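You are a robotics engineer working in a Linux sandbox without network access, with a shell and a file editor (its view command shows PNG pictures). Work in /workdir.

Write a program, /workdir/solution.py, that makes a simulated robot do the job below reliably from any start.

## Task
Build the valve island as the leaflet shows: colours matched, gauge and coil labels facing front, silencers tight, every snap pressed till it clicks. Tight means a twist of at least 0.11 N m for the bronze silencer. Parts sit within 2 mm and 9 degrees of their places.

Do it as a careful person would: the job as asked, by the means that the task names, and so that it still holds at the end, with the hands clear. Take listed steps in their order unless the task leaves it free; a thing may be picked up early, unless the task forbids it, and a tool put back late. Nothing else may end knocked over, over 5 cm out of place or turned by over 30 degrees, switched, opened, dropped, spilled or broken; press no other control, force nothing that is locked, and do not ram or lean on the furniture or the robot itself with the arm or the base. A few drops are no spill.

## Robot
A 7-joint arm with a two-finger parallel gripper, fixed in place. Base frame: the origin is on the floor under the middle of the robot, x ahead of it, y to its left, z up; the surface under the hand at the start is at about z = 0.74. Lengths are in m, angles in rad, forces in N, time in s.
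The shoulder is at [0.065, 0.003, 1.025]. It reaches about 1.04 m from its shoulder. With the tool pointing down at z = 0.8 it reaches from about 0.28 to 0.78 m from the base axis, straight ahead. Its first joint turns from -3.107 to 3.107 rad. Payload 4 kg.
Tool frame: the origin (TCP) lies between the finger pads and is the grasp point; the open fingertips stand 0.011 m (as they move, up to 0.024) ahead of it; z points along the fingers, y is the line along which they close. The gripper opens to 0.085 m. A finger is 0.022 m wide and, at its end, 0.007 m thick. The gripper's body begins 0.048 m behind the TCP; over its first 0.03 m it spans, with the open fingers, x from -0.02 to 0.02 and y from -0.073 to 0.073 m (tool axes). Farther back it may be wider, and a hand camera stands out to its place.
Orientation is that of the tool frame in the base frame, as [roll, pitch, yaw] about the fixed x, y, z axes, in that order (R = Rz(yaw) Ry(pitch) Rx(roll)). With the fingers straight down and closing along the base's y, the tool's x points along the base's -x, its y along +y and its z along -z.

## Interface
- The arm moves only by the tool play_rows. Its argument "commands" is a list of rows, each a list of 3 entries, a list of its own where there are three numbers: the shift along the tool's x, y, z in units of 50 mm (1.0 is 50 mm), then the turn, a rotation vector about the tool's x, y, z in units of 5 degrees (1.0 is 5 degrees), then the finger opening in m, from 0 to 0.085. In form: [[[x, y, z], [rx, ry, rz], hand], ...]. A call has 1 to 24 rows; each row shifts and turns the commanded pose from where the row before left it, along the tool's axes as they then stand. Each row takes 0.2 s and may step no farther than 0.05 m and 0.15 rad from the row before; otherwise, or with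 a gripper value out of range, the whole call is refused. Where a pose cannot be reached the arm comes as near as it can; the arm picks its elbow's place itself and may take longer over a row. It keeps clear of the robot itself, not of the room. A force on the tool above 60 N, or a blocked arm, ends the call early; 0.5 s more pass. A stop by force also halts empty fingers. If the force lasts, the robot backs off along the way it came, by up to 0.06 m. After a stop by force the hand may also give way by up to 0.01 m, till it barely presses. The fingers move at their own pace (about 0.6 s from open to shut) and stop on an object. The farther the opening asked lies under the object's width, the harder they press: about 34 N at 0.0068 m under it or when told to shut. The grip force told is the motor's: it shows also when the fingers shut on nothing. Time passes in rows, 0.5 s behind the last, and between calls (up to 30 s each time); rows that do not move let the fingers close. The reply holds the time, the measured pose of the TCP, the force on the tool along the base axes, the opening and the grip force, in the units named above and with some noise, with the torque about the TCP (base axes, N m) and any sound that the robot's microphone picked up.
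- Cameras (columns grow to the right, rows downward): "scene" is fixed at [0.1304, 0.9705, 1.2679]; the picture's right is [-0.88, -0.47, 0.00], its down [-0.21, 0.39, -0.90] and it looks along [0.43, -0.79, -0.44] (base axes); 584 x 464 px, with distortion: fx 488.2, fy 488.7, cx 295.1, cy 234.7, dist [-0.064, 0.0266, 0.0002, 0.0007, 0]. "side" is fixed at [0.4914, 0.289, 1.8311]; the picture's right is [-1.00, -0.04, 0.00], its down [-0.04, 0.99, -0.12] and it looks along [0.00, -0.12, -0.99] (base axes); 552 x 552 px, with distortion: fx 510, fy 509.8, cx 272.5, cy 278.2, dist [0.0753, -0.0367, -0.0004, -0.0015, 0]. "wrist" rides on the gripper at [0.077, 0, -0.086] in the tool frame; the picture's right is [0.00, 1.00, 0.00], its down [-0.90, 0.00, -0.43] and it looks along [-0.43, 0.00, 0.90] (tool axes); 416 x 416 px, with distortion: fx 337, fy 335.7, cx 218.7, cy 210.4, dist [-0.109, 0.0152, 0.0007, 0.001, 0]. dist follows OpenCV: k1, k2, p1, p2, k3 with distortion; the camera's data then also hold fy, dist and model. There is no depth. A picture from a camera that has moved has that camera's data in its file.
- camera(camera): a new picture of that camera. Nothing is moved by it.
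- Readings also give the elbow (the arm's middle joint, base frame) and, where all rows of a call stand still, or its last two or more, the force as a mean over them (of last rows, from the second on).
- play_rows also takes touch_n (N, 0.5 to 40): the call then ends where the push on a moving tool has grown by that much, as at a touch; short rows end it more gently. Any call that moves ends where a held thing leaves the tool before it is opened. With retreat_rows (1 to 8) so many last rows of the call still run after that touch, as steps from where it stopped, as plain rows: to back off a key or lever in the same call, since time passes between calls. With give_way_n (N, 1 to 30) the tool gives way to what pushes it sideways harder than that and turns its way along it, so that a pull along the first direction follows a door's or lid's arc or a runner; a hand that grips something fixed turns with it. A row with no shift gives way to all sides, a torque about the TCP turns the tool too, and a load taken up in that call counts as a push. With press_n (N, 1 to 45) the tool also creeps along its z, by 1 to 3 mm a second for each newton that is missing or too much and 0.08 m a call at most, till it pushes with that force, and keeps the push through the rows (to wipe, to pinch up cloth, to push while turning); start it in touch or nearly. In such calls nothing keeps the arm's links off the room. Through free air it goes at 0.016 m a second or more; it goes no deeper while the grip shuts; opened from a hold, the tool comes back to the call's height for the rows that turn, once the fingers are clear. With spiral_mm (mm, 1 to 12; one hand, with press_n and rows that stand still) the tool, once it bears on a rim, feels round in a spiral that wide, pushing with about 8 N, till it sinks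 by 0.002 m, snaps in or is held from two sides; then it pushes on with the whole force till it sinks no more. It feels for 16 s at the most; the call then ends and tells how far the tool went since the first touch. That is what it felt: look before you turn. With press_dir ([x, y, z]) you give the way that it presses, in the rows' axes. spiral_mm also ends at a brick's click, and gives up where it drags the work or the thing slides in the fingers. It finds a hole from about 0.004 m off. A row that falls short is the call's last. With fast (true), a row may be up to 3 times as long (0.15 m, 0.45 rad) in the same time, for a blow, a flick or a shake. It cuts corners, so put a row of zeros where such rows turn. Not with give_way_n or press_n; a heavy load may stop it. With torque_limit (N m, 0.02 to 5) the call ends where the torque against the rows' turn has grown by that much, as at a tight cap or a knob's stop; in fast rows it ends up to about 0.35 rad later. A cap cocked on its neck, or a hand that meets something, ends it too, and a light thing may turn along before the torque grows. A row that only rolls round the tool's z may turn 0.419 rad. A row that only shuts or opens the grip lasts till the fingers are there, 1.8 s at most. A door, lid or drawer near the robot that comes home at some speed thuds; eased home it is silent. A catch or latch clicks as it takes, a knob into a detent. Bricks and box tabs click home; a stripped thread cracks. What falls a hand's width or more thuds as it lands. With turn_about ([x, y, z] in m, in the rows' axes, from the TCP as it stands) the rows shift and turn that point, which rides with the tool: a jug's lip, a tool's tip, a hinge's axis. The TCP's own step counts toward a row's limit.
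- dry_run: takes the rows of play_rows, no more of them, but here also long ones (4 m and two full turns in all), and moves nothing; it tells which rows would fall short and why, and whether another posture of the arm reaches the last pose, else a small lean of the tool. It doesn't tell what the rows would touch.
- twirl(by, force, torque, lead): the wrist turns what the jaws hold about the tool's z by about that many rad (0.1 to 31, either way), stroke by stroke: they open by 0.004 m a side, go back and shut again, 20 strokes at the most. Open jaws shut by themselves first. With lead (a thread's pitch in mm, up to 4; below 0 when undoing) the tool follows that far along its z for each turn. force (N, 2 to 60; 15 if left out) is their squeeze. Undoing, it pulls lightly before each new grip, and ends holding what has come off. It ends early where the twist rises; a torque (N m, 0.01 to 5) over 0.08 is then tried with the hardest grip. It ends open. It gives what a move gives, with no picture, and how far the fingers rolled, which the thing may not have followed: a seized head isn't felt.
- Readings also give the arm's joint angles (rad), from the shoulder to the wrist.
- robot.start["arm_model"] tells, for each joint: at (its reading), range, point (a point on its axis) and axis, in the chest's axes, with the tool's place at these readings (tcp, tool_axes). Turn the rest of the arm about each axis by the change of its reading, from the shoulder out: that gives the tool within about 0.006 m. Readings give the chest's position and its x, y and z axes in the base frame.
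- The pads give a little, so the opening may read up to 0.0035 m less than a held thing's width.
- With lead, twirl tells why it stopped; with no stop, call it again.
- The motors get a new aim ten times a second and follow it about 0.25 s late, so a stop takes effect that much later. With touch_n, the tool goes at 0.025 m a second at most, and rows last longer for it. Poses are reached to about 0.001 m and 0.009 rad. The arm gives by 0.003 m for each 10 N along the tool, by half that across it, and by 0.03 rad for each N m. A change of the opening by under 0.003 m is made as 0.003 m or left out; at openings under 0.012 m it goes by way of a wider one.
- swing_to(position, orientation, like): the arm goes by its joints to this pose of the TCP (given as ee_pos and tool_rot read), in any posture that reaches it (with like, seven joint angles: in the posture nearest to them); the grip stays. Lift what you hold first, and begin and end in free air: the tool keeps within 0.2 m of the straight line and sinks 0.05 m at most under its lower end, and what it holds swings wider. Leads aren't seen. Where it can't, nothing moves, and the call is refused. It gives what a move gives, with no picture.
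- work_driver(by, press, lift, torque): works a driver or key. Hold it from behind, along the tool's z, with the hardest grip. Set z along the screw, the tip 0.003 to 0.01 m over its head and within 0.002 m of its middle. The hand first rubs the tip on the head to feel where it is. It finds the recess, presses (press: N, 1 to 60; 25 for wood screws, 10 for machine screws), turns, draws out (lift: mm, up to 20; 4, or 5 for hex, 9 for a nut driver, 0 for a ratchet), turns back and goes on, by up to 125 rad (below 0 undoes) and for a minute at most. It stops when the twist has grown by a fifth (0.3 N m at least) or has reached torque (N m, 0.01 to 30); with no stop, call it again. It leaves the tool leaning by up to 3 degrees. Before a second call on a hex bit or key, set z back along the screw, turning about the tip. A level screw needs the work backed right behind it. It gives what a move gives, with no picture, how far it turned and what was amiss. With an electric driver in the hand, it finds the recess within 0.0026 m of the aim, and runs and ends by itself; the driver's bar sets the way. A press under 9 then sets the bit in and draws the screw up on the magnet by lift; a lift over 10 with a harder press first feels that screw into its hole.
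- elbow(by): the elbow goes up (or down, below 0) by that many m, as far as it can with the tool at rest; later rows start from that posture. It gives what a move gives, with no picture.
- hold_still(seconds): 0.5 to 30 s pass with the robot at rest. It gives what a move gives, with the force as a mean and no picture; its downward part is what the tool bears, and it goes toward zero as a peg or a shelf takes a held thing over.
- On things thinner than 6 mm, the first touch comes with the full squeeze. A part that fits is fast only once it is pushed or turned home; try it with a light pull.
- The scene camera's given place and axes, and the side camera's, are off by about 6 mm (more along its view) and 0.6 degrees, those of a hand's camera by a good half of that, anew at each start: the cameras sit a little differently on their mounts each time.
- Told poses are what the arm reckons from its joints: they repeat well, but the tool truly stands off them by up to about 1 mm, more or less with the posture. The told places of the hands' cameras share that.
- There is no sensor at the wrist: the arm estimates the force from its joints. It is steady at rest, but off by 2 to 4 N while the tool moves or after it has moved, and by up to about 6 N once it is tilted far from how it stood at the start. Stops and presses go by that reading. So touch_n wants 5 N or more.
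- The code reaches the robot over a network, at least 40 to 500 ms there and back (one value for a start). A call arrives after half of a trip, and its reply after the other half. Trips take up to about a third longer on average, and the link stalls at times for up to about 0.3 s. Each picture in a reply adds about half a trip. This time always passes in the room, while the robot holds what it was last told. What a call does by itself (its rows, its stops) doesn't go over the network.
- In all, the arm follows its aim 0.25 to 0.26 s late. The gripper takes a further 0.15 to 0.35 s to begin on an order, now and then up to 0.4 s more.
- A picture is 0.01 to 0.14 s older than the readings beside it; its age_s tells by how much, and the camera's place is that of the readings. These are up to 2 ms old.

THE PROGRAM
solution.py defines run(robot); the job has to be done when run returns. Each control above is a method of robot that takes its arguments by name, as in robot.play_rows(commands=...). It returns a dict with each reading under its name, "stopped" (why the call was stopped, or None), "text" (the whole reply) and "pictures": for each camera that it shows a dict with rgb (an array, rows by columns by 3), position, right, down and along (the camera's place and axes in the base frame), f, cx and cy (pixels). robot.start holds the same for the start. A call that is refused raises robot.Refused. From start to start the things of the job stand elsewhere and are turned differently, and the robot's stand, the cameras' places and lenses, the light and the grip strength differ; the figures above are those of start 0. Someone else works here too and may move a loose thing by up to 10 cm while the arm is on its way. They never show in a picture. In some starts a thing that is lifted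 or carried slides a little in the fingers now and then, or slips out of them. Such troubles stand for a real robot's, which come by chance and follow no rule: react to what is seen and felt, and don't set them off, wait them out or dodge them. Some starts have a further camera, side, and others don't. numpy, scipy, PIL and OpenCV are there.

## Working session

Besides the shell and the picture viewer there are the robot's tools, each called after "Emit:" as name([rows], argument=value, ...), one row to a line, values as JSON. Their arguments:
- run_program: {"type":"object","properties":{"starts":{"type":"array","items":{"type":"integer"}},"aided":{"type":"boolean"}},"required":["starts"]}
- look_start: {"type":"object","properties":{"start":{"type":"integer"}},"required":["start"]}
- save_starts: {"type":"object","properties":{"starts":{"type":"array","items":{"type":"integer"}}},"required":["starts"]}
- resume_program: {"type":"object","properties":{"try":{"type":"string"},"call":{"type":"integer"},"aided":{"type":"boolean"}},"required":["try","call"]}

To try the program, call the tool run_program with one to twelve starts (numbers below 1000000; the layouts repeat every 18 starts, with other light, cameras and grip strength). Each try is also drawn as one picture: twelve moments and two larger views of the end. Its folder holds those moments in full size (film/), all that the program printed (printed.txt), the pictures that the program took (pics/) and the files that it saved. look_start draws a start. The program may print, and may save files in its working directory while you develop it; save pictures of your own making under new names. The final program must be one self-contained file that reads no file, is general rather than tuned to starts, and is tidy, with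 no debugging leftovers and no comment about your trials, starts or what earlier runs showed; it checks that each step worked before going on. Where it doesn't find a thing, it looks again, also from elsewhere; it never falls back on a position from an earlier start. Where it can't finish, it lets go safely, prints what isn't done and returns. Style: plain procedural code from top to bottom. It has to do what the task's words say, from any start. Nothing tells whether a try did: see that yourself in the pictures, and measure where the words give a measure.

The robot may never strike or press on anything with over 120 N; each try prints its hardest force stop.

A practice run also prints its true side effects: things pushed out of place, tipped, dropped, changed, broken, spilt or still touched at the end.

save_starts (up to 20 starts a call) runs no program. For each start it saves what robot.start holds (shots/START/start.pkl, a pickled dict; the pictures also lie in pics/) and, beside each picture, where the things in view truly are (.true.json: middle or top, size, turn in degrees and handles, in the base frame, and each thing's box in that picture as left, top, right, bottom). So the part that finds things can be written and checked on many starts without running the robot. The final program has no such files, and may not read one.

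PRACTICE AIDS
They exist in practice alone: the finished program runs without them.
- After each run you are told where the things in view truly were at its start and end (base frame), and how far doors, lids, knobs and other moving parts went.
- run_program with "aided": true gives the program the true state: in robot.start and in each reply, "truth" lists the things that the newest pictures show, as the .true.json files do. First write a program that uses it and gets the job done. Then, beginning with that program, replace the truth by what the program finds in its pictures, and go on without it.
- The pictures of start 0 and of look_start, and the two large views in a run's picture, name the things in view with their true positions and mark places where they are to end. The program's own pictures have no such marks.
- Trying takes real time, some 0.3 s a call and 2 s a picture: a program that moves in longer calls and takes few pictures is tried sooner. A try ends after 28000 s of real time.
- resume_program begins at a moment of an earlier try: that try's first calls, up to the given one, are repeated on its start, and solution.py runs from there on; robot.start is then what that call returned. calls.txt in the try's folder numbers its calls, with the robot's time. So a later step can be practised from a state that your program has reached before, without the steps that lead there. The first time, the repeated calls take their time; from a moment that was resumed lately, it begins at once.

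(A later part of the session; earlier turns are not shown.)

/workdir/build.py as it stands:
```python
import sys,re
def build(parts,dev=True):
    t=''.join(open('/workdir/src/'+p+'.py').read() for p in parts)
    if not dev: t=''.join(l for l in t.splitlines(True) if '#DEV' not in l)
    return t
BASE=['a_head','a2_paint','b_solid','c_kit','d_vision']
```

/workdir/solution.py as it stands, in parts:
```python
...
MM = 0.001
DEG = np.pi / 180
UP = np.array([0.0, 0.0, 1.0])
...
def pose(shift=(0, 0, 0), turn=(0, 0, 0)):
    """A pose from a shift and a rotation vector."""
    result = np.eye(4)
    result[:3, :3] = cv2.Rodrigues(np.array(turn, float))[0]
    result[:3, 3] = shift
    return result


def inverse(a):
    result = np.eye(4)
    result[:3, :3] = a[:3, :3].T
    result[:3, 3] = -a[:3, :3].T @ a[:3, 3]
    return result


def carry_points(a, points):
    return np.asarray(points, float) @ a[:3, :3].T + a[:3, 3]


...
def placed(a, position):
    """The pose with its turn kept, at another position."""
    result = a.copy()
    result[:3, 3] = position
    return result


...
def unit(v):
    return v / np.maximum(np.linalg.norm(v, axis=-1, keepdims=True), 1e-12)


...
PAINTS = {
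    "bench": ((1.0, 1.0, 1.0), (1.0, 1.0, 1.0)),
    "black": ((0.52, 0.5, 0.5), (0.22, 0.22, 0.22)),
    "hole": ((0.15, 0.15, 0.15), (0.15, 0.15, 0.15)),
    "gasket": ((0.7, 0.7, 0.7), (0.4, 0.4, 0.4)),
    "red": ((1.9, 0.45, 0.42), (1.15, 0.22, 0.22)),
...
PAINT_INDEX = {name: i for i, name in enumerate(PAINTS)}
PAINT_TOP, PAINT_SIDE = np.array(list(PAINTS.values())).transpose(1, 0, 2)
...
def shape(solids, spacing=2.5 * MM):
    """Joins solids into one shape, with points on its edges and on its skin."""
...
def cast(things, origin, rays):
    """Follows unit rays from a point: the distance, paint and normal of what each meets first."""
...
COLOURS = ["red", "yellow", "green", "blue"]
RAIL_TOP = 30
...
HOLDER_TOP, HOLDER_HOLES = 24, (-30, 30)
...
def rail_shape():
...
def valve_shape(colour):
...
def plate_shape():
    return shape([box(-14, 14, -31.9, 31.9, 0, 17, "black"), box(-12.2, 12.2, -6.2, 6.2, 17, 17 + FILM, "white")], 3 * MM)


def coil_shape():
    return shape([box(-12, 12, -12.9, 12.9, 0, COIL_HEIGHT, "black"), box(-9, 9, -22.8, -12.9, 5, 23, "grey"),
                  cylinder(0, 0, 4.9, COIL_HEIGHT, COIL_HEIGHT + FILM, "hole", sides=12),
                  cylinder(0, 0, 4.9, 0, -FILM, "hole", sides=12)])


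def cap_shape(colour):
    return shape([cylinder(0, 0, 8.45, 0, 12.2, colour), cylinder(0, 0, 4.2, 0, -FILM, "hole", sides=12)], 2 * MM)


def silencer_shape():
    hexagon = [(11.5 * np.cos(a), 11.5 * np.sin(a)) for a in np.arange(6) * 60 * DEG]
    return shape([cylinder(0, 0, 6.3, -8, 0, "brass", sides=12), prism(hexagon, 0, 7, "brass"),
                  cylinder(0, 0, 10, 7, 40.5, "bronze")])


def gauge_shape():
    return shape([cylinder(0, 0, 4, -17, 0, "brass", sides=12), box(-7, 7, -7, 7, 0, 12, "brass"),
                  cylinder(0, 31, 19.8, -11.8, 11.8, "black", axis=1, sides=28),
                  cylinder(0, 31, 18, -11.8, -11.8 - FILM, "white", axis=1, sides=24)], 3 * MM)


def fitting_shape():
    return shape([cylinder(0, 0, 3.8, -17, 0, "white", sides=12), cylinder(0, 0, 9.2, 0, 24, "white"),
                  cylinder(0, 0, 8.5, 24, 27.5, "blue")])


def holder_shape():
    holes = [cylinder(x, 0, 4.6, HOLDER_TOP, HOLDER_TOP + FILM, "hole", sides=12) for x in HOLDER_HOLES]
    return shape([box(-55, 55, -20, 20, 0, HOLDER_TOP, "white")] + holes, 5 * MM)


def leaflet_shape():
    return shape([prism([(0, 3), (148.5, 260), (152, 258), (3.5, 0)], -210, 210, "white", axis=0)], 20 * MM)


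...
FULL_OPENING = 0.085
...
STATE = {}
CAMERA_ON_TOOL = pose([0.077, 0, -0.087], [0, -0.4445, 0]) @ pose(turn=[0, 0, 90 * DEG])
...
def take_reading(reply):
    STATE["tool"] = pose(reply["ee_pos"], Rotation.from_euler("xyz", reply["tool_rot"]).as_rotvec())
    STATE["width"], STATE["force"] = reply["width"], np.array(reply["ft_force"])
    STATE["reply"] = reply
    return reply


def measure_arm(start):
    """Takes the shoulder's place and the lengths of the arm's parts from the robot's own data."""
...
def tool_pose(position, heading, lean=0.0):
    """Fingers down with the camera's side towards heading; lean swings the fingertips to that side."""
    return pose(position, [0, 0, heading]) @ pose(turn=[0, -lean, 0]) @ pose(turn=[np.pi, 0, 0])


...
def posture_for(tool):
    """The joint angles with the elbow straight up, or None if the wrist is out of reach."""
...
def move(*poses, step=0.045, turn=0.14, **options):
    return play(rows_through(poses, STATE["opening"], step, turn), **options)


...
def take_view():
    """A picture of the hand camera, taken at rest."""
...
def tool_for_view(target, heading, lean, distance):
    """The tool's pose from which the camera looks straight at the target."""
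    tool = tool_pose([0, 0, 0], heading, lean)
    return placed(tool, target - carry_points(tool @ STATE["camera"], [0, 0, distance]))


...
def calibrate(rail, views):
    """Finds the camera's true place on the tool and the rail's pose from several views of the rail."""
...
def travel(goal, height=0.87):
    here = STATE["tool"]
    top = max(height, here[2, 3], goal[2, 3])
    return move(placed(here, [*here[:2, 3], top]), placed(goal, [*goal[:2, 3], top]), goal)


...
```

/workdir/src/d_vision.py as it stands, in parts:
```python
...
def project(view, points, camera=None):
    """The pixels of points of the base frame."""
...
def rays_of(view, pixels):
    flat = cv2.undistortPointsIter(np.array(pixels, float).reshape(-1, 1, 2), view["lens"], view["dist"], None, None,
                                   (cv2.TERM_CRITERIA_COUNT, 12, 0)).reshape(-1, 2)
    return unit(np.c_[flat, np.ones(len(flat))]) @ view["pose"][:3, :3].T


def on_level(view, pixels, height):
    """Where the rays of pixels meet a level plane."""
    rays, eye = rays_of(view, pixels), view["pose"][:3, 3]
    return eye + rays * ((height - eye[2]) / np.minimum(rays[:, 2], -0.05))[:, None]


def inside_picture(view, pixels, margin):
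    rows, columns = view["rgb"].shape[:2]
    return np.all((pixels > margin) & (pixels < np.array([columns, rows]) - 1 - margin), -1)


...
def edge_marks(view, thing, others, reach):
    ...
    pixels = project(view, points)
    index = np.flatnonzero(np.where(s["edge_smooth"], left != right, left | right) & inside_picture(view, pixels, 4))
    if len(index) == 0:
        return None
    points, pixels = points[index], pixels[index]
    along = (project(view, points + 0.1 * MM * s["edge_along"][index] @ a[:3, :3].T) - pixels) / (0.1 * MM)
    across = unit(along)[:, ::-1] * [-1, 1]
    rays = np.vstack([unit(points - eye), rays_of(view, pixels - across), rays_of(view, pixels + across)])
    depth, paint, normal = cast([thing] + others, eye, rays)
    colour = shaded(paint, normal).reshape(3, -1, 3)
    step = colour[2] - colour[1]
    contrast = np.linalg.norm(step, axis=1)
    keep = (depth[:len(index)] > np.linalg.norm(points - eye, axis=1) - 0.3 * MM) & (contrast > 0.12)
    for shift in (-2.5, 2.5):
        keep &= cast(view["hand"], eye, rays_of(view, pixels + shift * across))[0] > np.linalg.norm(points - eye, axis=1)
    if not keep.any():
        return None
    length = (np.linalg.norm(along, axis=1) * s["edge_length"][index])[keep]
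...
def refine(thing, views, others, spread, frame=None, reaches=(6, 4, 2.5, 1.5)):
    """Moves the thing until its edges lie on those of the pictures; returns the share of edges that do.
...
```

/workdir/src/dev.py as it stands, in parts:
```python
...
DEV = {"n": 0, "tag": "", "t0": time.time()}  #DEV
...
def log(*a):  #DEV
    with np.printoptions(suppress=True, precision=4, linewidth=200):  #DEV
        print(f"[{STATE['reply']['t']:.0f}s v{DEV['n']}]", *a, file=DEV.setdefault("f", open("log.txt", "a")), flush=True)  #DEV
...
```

```bash
cd /workdir; cat > src/f_world.py <<'E'
# ---------------------------------------------------------------- what lies where

DOWN, TOP, LEFT, RIGHT, FRONT, BACK = (0, 0, -1), (0, 0, 1), (-1, 0, 0), (1, 0, 0), (0, -1, 0), (0, 1, 0)

# rests: the sides on which a thing may lie, the usual ones first; usual: how many those are.
# grips: the axis along which the fingers close, the width there, the points to hold and how far the tips pass them.
# entry: the height over its seat at which a part first meets the rail; push: the force that takes it home.
KINDS = {
    "valve": {"rests": [DOWN, LEFT, RIGHT, BACK, (0, 0.48, 0.88)], "usual": 3, "round": False, "entry": 8.5, "push": 28,
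              "grips": [(0, 28, [(0, 7, 19), (0, 10, 22), (0, 16, 24), (0, 0, 17)], 9), (1, 64, [(0, 0, 13)], 8),
                        (2, 38, [(0, 16, 19)], 9)]},
    "plate": {"rests": [DOWN, TOP, LEFT, RIGHT], "usual": 1, "round": False, "entry": 8.5, "push": 28,
              "grips": [(0, 28, [(0, 0, 10), (0, 8, 10), (0, -8, 10)], 7), (1, 64, [(0, 0, 8.5)], 6),
                        (2, 17, [(0, 0, 8.5)], 9)]},
    "coil": {"rests": [DOWN, TOP, LEFT, RIGHT, BACK, FRONT], "usual": 1, "round": False, "entry": 35, "push": 10,
             "grips": [(0, 24, [(0, 0, 16), (0, 0, 22)], 8), (1, 36, [(0, -5, 14)], 7), (2, 28, [(0, 0, 14)], 8)]},
    "cap": {"rests": [DOWN, TOP, FRONT], "usual": 1, "round": True, "entry": 7.5, "push": 18,
            "grips": [(0, 17, [(0, 0, 6.5)], 4.5)]},
    "silencer": {"rests": [FRONT, TOP], "usual": 0, "round": True, "entry": 8, "push": 8,
                 "grips": [(0, 20, [(0, 0, 27)], 10)]},
    "gauge": {"rests": [BACK, FRONT, (0.94, 0, -0.33), (-0.94, 0, -0.33)], "usual": 0, "round": False, "entry": 17,
              "push": 26, "grips": [(0, 40, [(0, 0, 31)], 10), (1, 24, [(0, 0, 31)], 8)]},
    "fitting": {"rests": [FRONT, TOP], "usual": 1, "round": True, "entry": 17, "push": 24,
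                "grips": [(0, 18.5, [(0, 0, 13)], 9)]},
    "holder": {"rests": [DOWN], "usual": 1, "round": False},
}


def list_things():
    """Everything of the job, large things first; none has a pose until it is seen."""
    listed = [("rail", "rail", "alloy", rail_shape()), ("leaflet", "leaflet", "white", leaflet_shape())]
    listed += [(f"{c} valve", "valve", c, valve_shape(c)) for c in COLOURS]
    listed += [(f"holder {k}", "holder", "white", holder_shape()) for k in (1, 2)]
    listed += [(f"silencer {k}", "silencer", "bronze", silencer_shape()) for k in (1, 2)]
    listed += [("gauge", "gauge", "black", gauge_shape()), ("blanking plate", "plate", "black", plate_shape())]
    listed += [(f"coil {k}", "coil", "black", coil_shape()) for k in (1, 2, 3, 4)]
    listed += [("fitting", "fitting", "white", fitting_shape())]
    listed += [(f"{c} cap", "cap", c, cap_shape(c)) for c in COLOURS]
    return {name: {"name": name, "kind": kind, "paint": paint, "shape": s, "pose": None, "fixed": kind not in KINDS,
                   "upset": False} for name, kind, paint, s in listed}


def known(*but):
    """The things whose place is known, but for the given ones and the one in the hand."""
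    return [t for t in STATE["things"].values()
            if t["pose"] is not None and t is not STATE["held"] and all(t["name"] != b["name"] for b in but)]


def middle_of(thing):
    return carry_points(thing["pose"], thing["shape"]["middle"])


def on_rail(x, y, z):
    return STATE["things"]["rail"]["pose"] @ pose(np.array([x, y, z]) * MM)


def resting(s, side, heading, place):
    """The pose of a shape that lies on one side, with its middle over the place."""
    tip = Rotation.align_vectors([DOWN], [side])[0].as_rotvec()
    a = pose(turn=[0, 0, heading]) @ pose(turn=tip)
    offset = carry_points(a, s["middle"])
    offset[2] = carry_points(a, s["corners"])[:, 2].min()
    return placed(a, place - offset)


def on_work_area(points):
    """Whether points lie on the part of the bench where the kit can be."""
    local = carry_points(inverse(on_rail(0, 0, 0)), points)
    return ((np.abs(local[..., 0]) < 0.64) & (local[..., 1] < 0.33) & (points[..., 0] > 0.235)
            & (np.linalg.norm(points[..., :2] - STATE["shoulder"][:2], axis=-1) < 0.98))


GRID = 4


def grid_rays(view):
    rows, columns = view["rgb"].shape[:2]
    pixels = np.stack(np.meshgrid(np.arange(0, columns, GRID), np.arange(0, rows, GRID)), -1) + (GRID - 1) / 2
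    return pixels, rays_of(view, pixels)


def cover_of(view, things):
    """The pixels that the things cover, with a margin."""
    pixels, rays = grid_rays(view)
    hit = np.isfinite(cast(things, view["pose"][:3, 3], rays)[0]).reshape(pixels.shape[:2]).astype(np.uint8)
    hit = cv2.resize(hit, view["rgb"].shape[1::-1], interpolation=cv2.INTER_NEAREST)
    return cv2.dilate(hit, np.ones((7, 7), np.uint8)) > 0


def weigh_colours(view):
    """Rates each pixel from -1 to 1 for each paint, as a face that looks sideways and as one that looks up."""
    pixels, _ = grid_rays(view)
    size = view["rgb"].shape[1::-1]
    view["area"] = np.ones(size[::-1], bool)
    if STATE["things"]["rail"]["pose"] is not None:
        area = on_work_area(on_level(view, pixels, STATE["bench"])).reshape(pixels.shape[:2])
        view["area"] = cv2.resize(area.astype(np.uint8), size, interpolation=cv2.INTER_NEAREST) > 0
    bare = view["area"] & ~cover_of(view, view["hand"] + known())
    if bare.mean() < 0.03:
        bare[:] = True
    colour = view["rgb"] / np.median(view["rgb"][bare], 0)
    view["colour"] = colour.astype(np.float32)
    tint = (colour - colour.mean(2, keepdims=True)) / (colour.sum(2, keepdims=True) + 0.3)
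    strength = np.linalg.norm(tint, axis=2)
    level = np.log(colour.mean(2) + 0.02).astype(np.float32)
    shade = np.zeros_like(level)
    for band in (0.35, 0.2):
        bench = (bare & (strength < 0.05) & (np.abs(level - shade) < band)).astype(np.float32)
        total, share = (cv2.resize(cv2.GaussianBlur(m[::GRID, ::GRID], (0, 0), 7), size) for m in (bench * level, bench))
        shade = total / (share + 0.01)
    level = level - shade
    coloured = np.clip((strength - 0.07) / 0.03, 0, 1)
    gains = np.zeros((len(PAINTS), 2, *level.shape), np.float32)
    for k, faces in enumerate(zip(PAINT_SIDE, PAINT_TOP)):
        for up, paint in enumerate(faces):
            own = (paint - paint.mean()) / (paint.sum() + 0.3)
            if np.linalg.norm(own) > 0.1:
                along = tint @ unit(own)
                gains[k, up] = np.clip(np.minimum((along - 0.075) / 0.04, (along / (strength + 1e-6) - 0.88) / 0.05), -1, 1)
            else:
                expected = np.log(paint.mean())
                beyond = np.sign(expected) * level - min(abs(expected) / 3, 0.35)
                gains[k, up] = np.clip(beyond / 0.12, -1, 1) * min(1, abs(expected) / 0.7) * (1 - coloured) - coloured
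    view["gains"] = gains


def visible_skin(thing, view, others, most=400):
    """Points of the thing's skin that the camera sees: their places, areas and ratings, and the share seen."""
    s, a, eye = thing["shape"], thing["pose"], view["pose"][:3, 3]
    points, normals = carry_points(a, s["skin"]), s["skin_normal"] @ a[:3, :3].T
    facing = np.sum(unit(eye - points) * normals, 1)
    index = np.flatnonzero(facing > 0.1)
    stride = 1 + len(index) // most
    index = index[::stride]
    rays, distance = unit(points[index] - eye), np.linalg.norm(points[index] - eye, axis=1)
    own = cast([thing], eye, rays)[0] > distance - 0.03 * MM
    index, rays, distance = index[own], rays[own], distance[own]
    area = s["skin_area"][index] * facing[index] * stride
    seen = inside_picture(view, project(view, points[index]), 2) & (cast(others, eye, rays)[0] > distance - 1 * MM)
    index = index[seen]
    return points[index], area[seen], (s["skin_paint"][index], (normals[index, 2] > 0.5).astype(int)), area[seen].sum() / area.sum()


def gains_at(view, gains, face, points):
    pixels = project(view, points)
    inside = inside_picture(view, pixels, 0)
    column, row = np.where(inside[..., None], pixels + 0.5, 0).astype(int).T
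    return gains[face[0], face[1], row.T, column.T] * inside


def in_sight(thing, view):
    return inside_picture(view, project(view, middle_of(thing)), -0.5 * thing["shape"]["radius"] * view["lens"][0, 0]
                          / np.linalg.norm(middle_of(thing) - view["pose"][:3, 3]))


def colour_match(thing, views, others):
    """How well the pictures have the thing's colours, from -1 to 1, and the largest share of it that one shows."""
    gain, total, best = 0.0, 1e-9, 0.0
    for view in views:
        points, area, face, share = visible_skin(thing, view, view["hand"] + others)
        level = np.abs(np.log(np.where(face[1][:, None], PAINT_TOP[face[0]], PAINT_SIDE[face[0]]))).max(1)
        gain += np.sum(area * gains_at(view, view["gains"], face, points))
        total += np.sum(area * np.minimum(level / 0.7, 1))
        best = max(best, share)
    return gain / total, best


FLAT = [6 * MM, 6 * MM, 0.02 * MM, 1e-4, 1e-4, 0.15]
FREE = [5 * MM, 5 * MM, 5 * MM, 0.2, 0.2, 0.2]


def neighbours(thing, reach=0.12):
    centre = middle_of(thing)
    return [t for t in known(thing) if np.linalg.norm(middle_of(t) - centre) < t["shape"]["radius"] + reach]


def assess(thing, at, views, spread=FLAT):
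    """Fits the thing to the pictures from a first pose, and rates the fit by edges and colours."""
    trial = dict(thing, pose=at)
    views = [v for v in views if in_sight(trial, v)]
    views = sorted(views, key=lambda v: np.linalg.norm(v["pose"][:3, 3] - at[:3, 3]))[:3]
    others = neighbours(trial)
    trial["edges"] = refine(trial, views, others, spread, reaches=(5, 3, 1.5))
    trial["colours"], trial["seen"] = colour_match(trial, views, others)
    trial["merit"] = trial["edges"] + trial["colours"]
    return trial


def is_convincing(trial):
    return trial["seen"] > 0.45 and trial["edges"] > 0.5 and trial["colours"] > 0.3 and trial["merit"] > 1.1


def guesses_at(thing, view, gains, pixel, sides, level):
    """The most likely poses of a thing that lies on a level and shows at a pixel."""
    s, kind = thing["shape"], KINDS[thing["kind"]]
    steps = np.linspace(-1, 1, 11) * np.clip(0.6 * s["radius"], 8 * MM, 25 * MM)
    shifts = np.array([(x, y, 0) for x in steps for y in steps])
    guesses = []
    for side in sides:
        height = carry_points(resting(s, side, 0, np.zeros(3)), s["middle"])[2]
        place = on_level(view, [pixel], level + 1.3 * height)[0] - 1.3 * height * UP
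        headings = [0] if kind["round"] and side in (DOWN, TOP) else np.arange(24) * 15 * DEG
        scored = []
        for heading in headings:
            a = resting(s, side, heading, place)
            points, area, face, _ = visible_skin({"shape": s, "pose": a}, view, [], 200)
            score = gains_at(view, gains, face, points + shifts[:, None]) @ area
            scored.append((score.max(), pose(shifts[score.argmax()]) @ a))
        guesses += [g for k, g in enumerate(scored) if g[0] >= max(scored[k - 1][0], scored[(k + 1) % len(scored)][0])]
    guesses.sort(key=lambda g: -g[0])
    return [a for score, a in guesses[:5] if score > max(0, 0.6 * guesses[0][0])]


def blobs_of(view, paint, free, level):
    """Patches of a paint among the free pixels: their area in square metres, their middle pixel and their place."""
    gain = view["gains"][PAINT_INDEX[paint]]
    patch = ((gain[1] > 0.3) & free).astype(np.uint8)
    count, _, stats, centres = cv2.connectedComponentsWithStats(cv2.morphologyEx(patch, cv2.MORPH_OPEN, np.ones((3, 3))))
    if count < 2:
        return []
    places = on_level(view, centres[1:], level)
    areas = stats[1:, 4] * (np.linalg.norm(places - view["pose"][:3, 3], axis=1) / view["lens"][0, 0]) ** 2
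    return [b for b in zip(areas, centres[1:], places) if b[0] > 40 * MM ** 2]


def find_rail(views):
    """The rail is known by its red and its blue label, four stations apart."""
    rail, level = STATE["things"]["rail"], STATE["bench"] + RAIL_TOP * MM
    red, blue = ([b[2] for v in views for b in blobs_of(v, c, ~cover_of(v, v["hand"]), level) if b[0] < 900 * MM ** 2]
                 for c in ("red", "blue"))
    best = (0.3, None)
    for a, b in [(a, b) for a in red for b in blue if abs(np.linalg.norm(a - b) - 0.184) < 0.012]:
        guess = pose((a + b) / 2, [0, 0, np.arctan2(*(b - a)[1::-1])]) @ pose([0, 40 * MM, -RAIL_TOP * MM])
        best = max(best, (colour_match(dict(rail, pose=guess), views, [])[0], guess), key=lambda g: g[0])
    rail["pose"] = best[1]
    if rail["pose"] is not None:
        refine(rail, [v for v in views if in_sight(rail, v)], [], FLAT, reaches=(8, 5, 3))
    return rail["pose"] is not None


def find_leaflet(views):
    """The leaflet stands behind the rail: a white strip with bare bench before it and at its ends."""
    leaflet = STATE["things"]["leaflet"]
    strip = np.arange(-205, 206, 10)
    white = [(x, 0.57 * z - 1, z) for x in strip for z in (6, 12)] + [(x, 0.57 * z, z) for x in (-204, 204) for z in range(20, 90, 6)]
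    bare = [(x, y, 0) for x in strip for y in (-6, -14)] + [(x, 0.57 * z, z) for x in (-222, 222) for z in range(20, 90, 6)]
    points, sign = np.array(white + bare) * MM, np.array([1] * len(white) + [-1] * len(bare))
    shifts = np.array([(x, y, 0) for x in np.arange(-350, 351, 14) for y in np.arange(130, 381, 7)]) * MM
    maps = [(v, v["gains"] * ~cover_of(v, v["hand"] + known())) for v in views]
    best = (-np.inf, None)
    for heading in np.arange(-24, 25, 2) * DEG:
        spread = carry_points(on_rail(0, 0, 0), carry_points(pose(turn=[0, 0, heading]), points) + shifts[:, None])
        score = sum(gains_at(v, gains, (PAINT_INDEX["white"], 1), spread) @ sign for v, gains in maps)
        best = max(best, (score.max(), on_rail(0, 0, 0) @ pose(shifts[score.argmax()], [0, 0, heading])), key=lambda g: g[0])
    leaflet["pose"] = best[1]
    refine(leaflet, views, known(leaflet), FLAT, reaches=(8, 5, 3))


def accept(thing, trial):
    dev_accept(thing, trial)  #DEV
    thing["pose"] = trial["pose"]


def look_in_holders(views, wanted):
    """Looks whether the wanted silencers and the gauge stand in the holders' holes."""
    holes = [t["pose"] @ pose([x * MM, 0, HOLDER_TOP * MM]) for t in known() if t["kind"] == "holder" for x in HOLDER_HOLES]
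    for thing in [t for t in wanted if t["kind"] in ("silencer", "gauge")]:
        free = [h for h in holes if all(np.linalg.norm((t["pose"] - h)[:3, 3]) > 12 * MM for t in known(thing))]
        turns = [0] if KINDS[thing["kind"]]["round"] else np.arange(8) * 45 * DEG
        trials = [assess(thing, h @ pose(turn=[0, 0, turn]), views, [1 * MM, 1 * MM] + FLAT[2:]) for h in free for turn in turns]
        trials = [t for t in trials if is_convincing(t)]
        if trials:
            accept(thing, max(trials, key=lambda t: t["merit"]))
            wanted[:] = [t for t in wanted if t is not thing]


def claim_patches(views, wanted, paint):
    """Gives the patches of a paint that no known thing explains to the wanted things that fit them."""
    tried = []
    for view in views:
        view["free"] = view["area"] & ~cover_of(view, view["hand"] + known())
    while any(t["paint"] == paint for t in wanted):
        blobs = [(k, *b) for k, v in enumerate(views) for b in blobs_of(v, paint, v["free"], STATE["bench"] + 15 * MM)]
        blobs = [b for b in blobs if sum(np.linalg.norm(b[3] - p) < 12 * MM for _, p in tried) < 2
                 and all(k != b[0] or np.linalg.norm(b[3] - p) > 5 * MM for k, p in tried)]
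        if not blobs or len(tried) > 30:
            return
        k, area, pixel, place = max(blobs, key=lambda b: b[1])
        tried.append((k, place))
        near = [t for t in wanted if t["paint"] == paint and t["shape"]["radius"] ** 2 > area / 5
                and (t["pose"] is None or np.linalg.norm(middle_of(t) - place) < 0.14)]
        near = {t["kind"]: t for t in sorted(near, key=lambda t: t["pose"] is None)}
        gains, trials = views[k]["gains"] * views[k]["free"], []
        for thing in near.values():
            kind = KINDS[thing["kind"]]
            sides = kind["rests"] if thing["upset"] else kind["rests"][:kind["usual"]]
            trials += [assess(thing, a, views) for a in guesses_at(thing, views[k], gains, pixel, sides, STATE["bench"])]
        trials = [t for t in trials if is_convincing(t)]
        if trials:
            best = max(trials, key=lambda t: t["merit"] + 10 * t["shape"]["radius"])
            thing = STATE["things"][best["name"]]
            accept(thing, best)
            wanted[:] = [t for t in wanted if t is not thing]
            look_in_holders(views, wanted if thing["kind"] == "holder" else [])
            for view in views:
                view["free"] &= ~cover_of(view, neighbours(thing, 0.03) + [thing])


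def update_world(views):
    """Confirms the loose things that the pictures should show, and looks for those that are missing or may have moved."""
    for view in views:
        weigh_colours(view)
    wanted = []
    for thing in [t for t in STATE["things"].values() if not t["fixed"] and t is not STATE["held"]]:
        if thing["pose"] is not None and any(in_sight(thing, v) for v in views):
            trial = assess(thing, thing["pose"], views, thing.get("spread", FLAT))
            if is_convincing(trial):
                thing["pose"] = trial["pose"] if trial["seen"] > 0.7 else thing["pose"]
                continue
            if trial["seen"] > 0.6:
                dev_lost(thing, trial)  #DEV
                thing["pose"] = None
        wanted.append(thing)
    look_in_holders(views, [t for t in wanted if t["pose"] is None])
    for paint in COLOURS + ["white", "bronze", "black"]:
        claim_patches(views, wanted, paint)


E
cat >> src/dev.py <<'E'
def dev_accept(thing, t):  #DEV
    log("  found", thing["name"], middle_of(t), "up", t["pose"][2, :3].round(2), "yaw", round(np.arctan2(t["pose"][1, 0], t["pose"][0, 0]) / DEG), "e/c/s", round(t["edges"], 2), round(t["colours"], 2), round(t["seen"], 2))  #DEV
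def dev_lost(thing, t):  #DEV
    log("  lost", thing["name"], middle_of(t), "e/c/s", round(t["edges"], 2), round(t["colours"], 2), round(t["seen"], 2))  #DEV
E
python3 - <<'E'
t=open('/workdir/src/d_vision.py').read()
t=t.replace('''    depth, paint, normal = cast([thing] + others, eye, rays)
''','''    depth, paint, normal = cast([thing] + others + view["hand"], eye, rays)
''')
open('/workdir/src/d_vision.py','w').write(t)
E
cat > src/x_run.py <<'E'
def run(robot):
    STATE.update(robot=robot, opening=FULL_OPENING, camera=CAMERA_ON_TOOL, things=list_things(), held=None, bench=0.74)
    take_reading(robot.start)
    measure_arm(robot.start)
    goal = tool_pose([0.47, 0.41 if robot.start["ee_pos"][1] > 0.07 else -0.27, 1.05], 0)
    take_reading(robot.swing_to(position=goal[:3, 3].tolist(), orientation=Rotation.from_matrix(goal[:3, :3]).as_euler("xyz").tolist(), like=(posture_for(goal) * [1, 1, 1, 1, -1, 1, -1]).tolist()))
    views = []
    ys = [0.41, 0.07, -0.27] if goal[1, 3] > 0 else [-0.27, 0.07, 0.41]
    for y, x, lean in [(y, 0.36, 0) for y in ys] + [(y, 0.62, 30) for y in ys[::-1]]:
        move(tool_for_view(np.array([x, y, 0.74]), 0, lean * DEG, 0.44 if lean == 0 else 0.38)); views.append(take_view()); weigh_colours(views[-1])
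    find_rail(views); rail = STATE["things"]["rail"]; log(rail["pose"][:3, 3])
    views = []
    for x, h, l in [(-100, 70, 0), (-100, -10, 25), (0, 0, 0), (100, 10, 25), (100, -70, 0)]:
        travel(tool_for_view(carry_points(rail["pose"], [x * MM, 0, 0.03]), h * DEG, l * DEG, 0.2)); views.append(take_view()); weigh_colours(views[-1])
    calibrate(rail, views)
E
python3 -c "
from build import *
open('solution.py','w').write(build(BASE+['e_arm','f_world','dev','x_exp','x_run']).replace('v[\"hand\"] + [rail]','[rail]'))"
```

```text
(no output)
```

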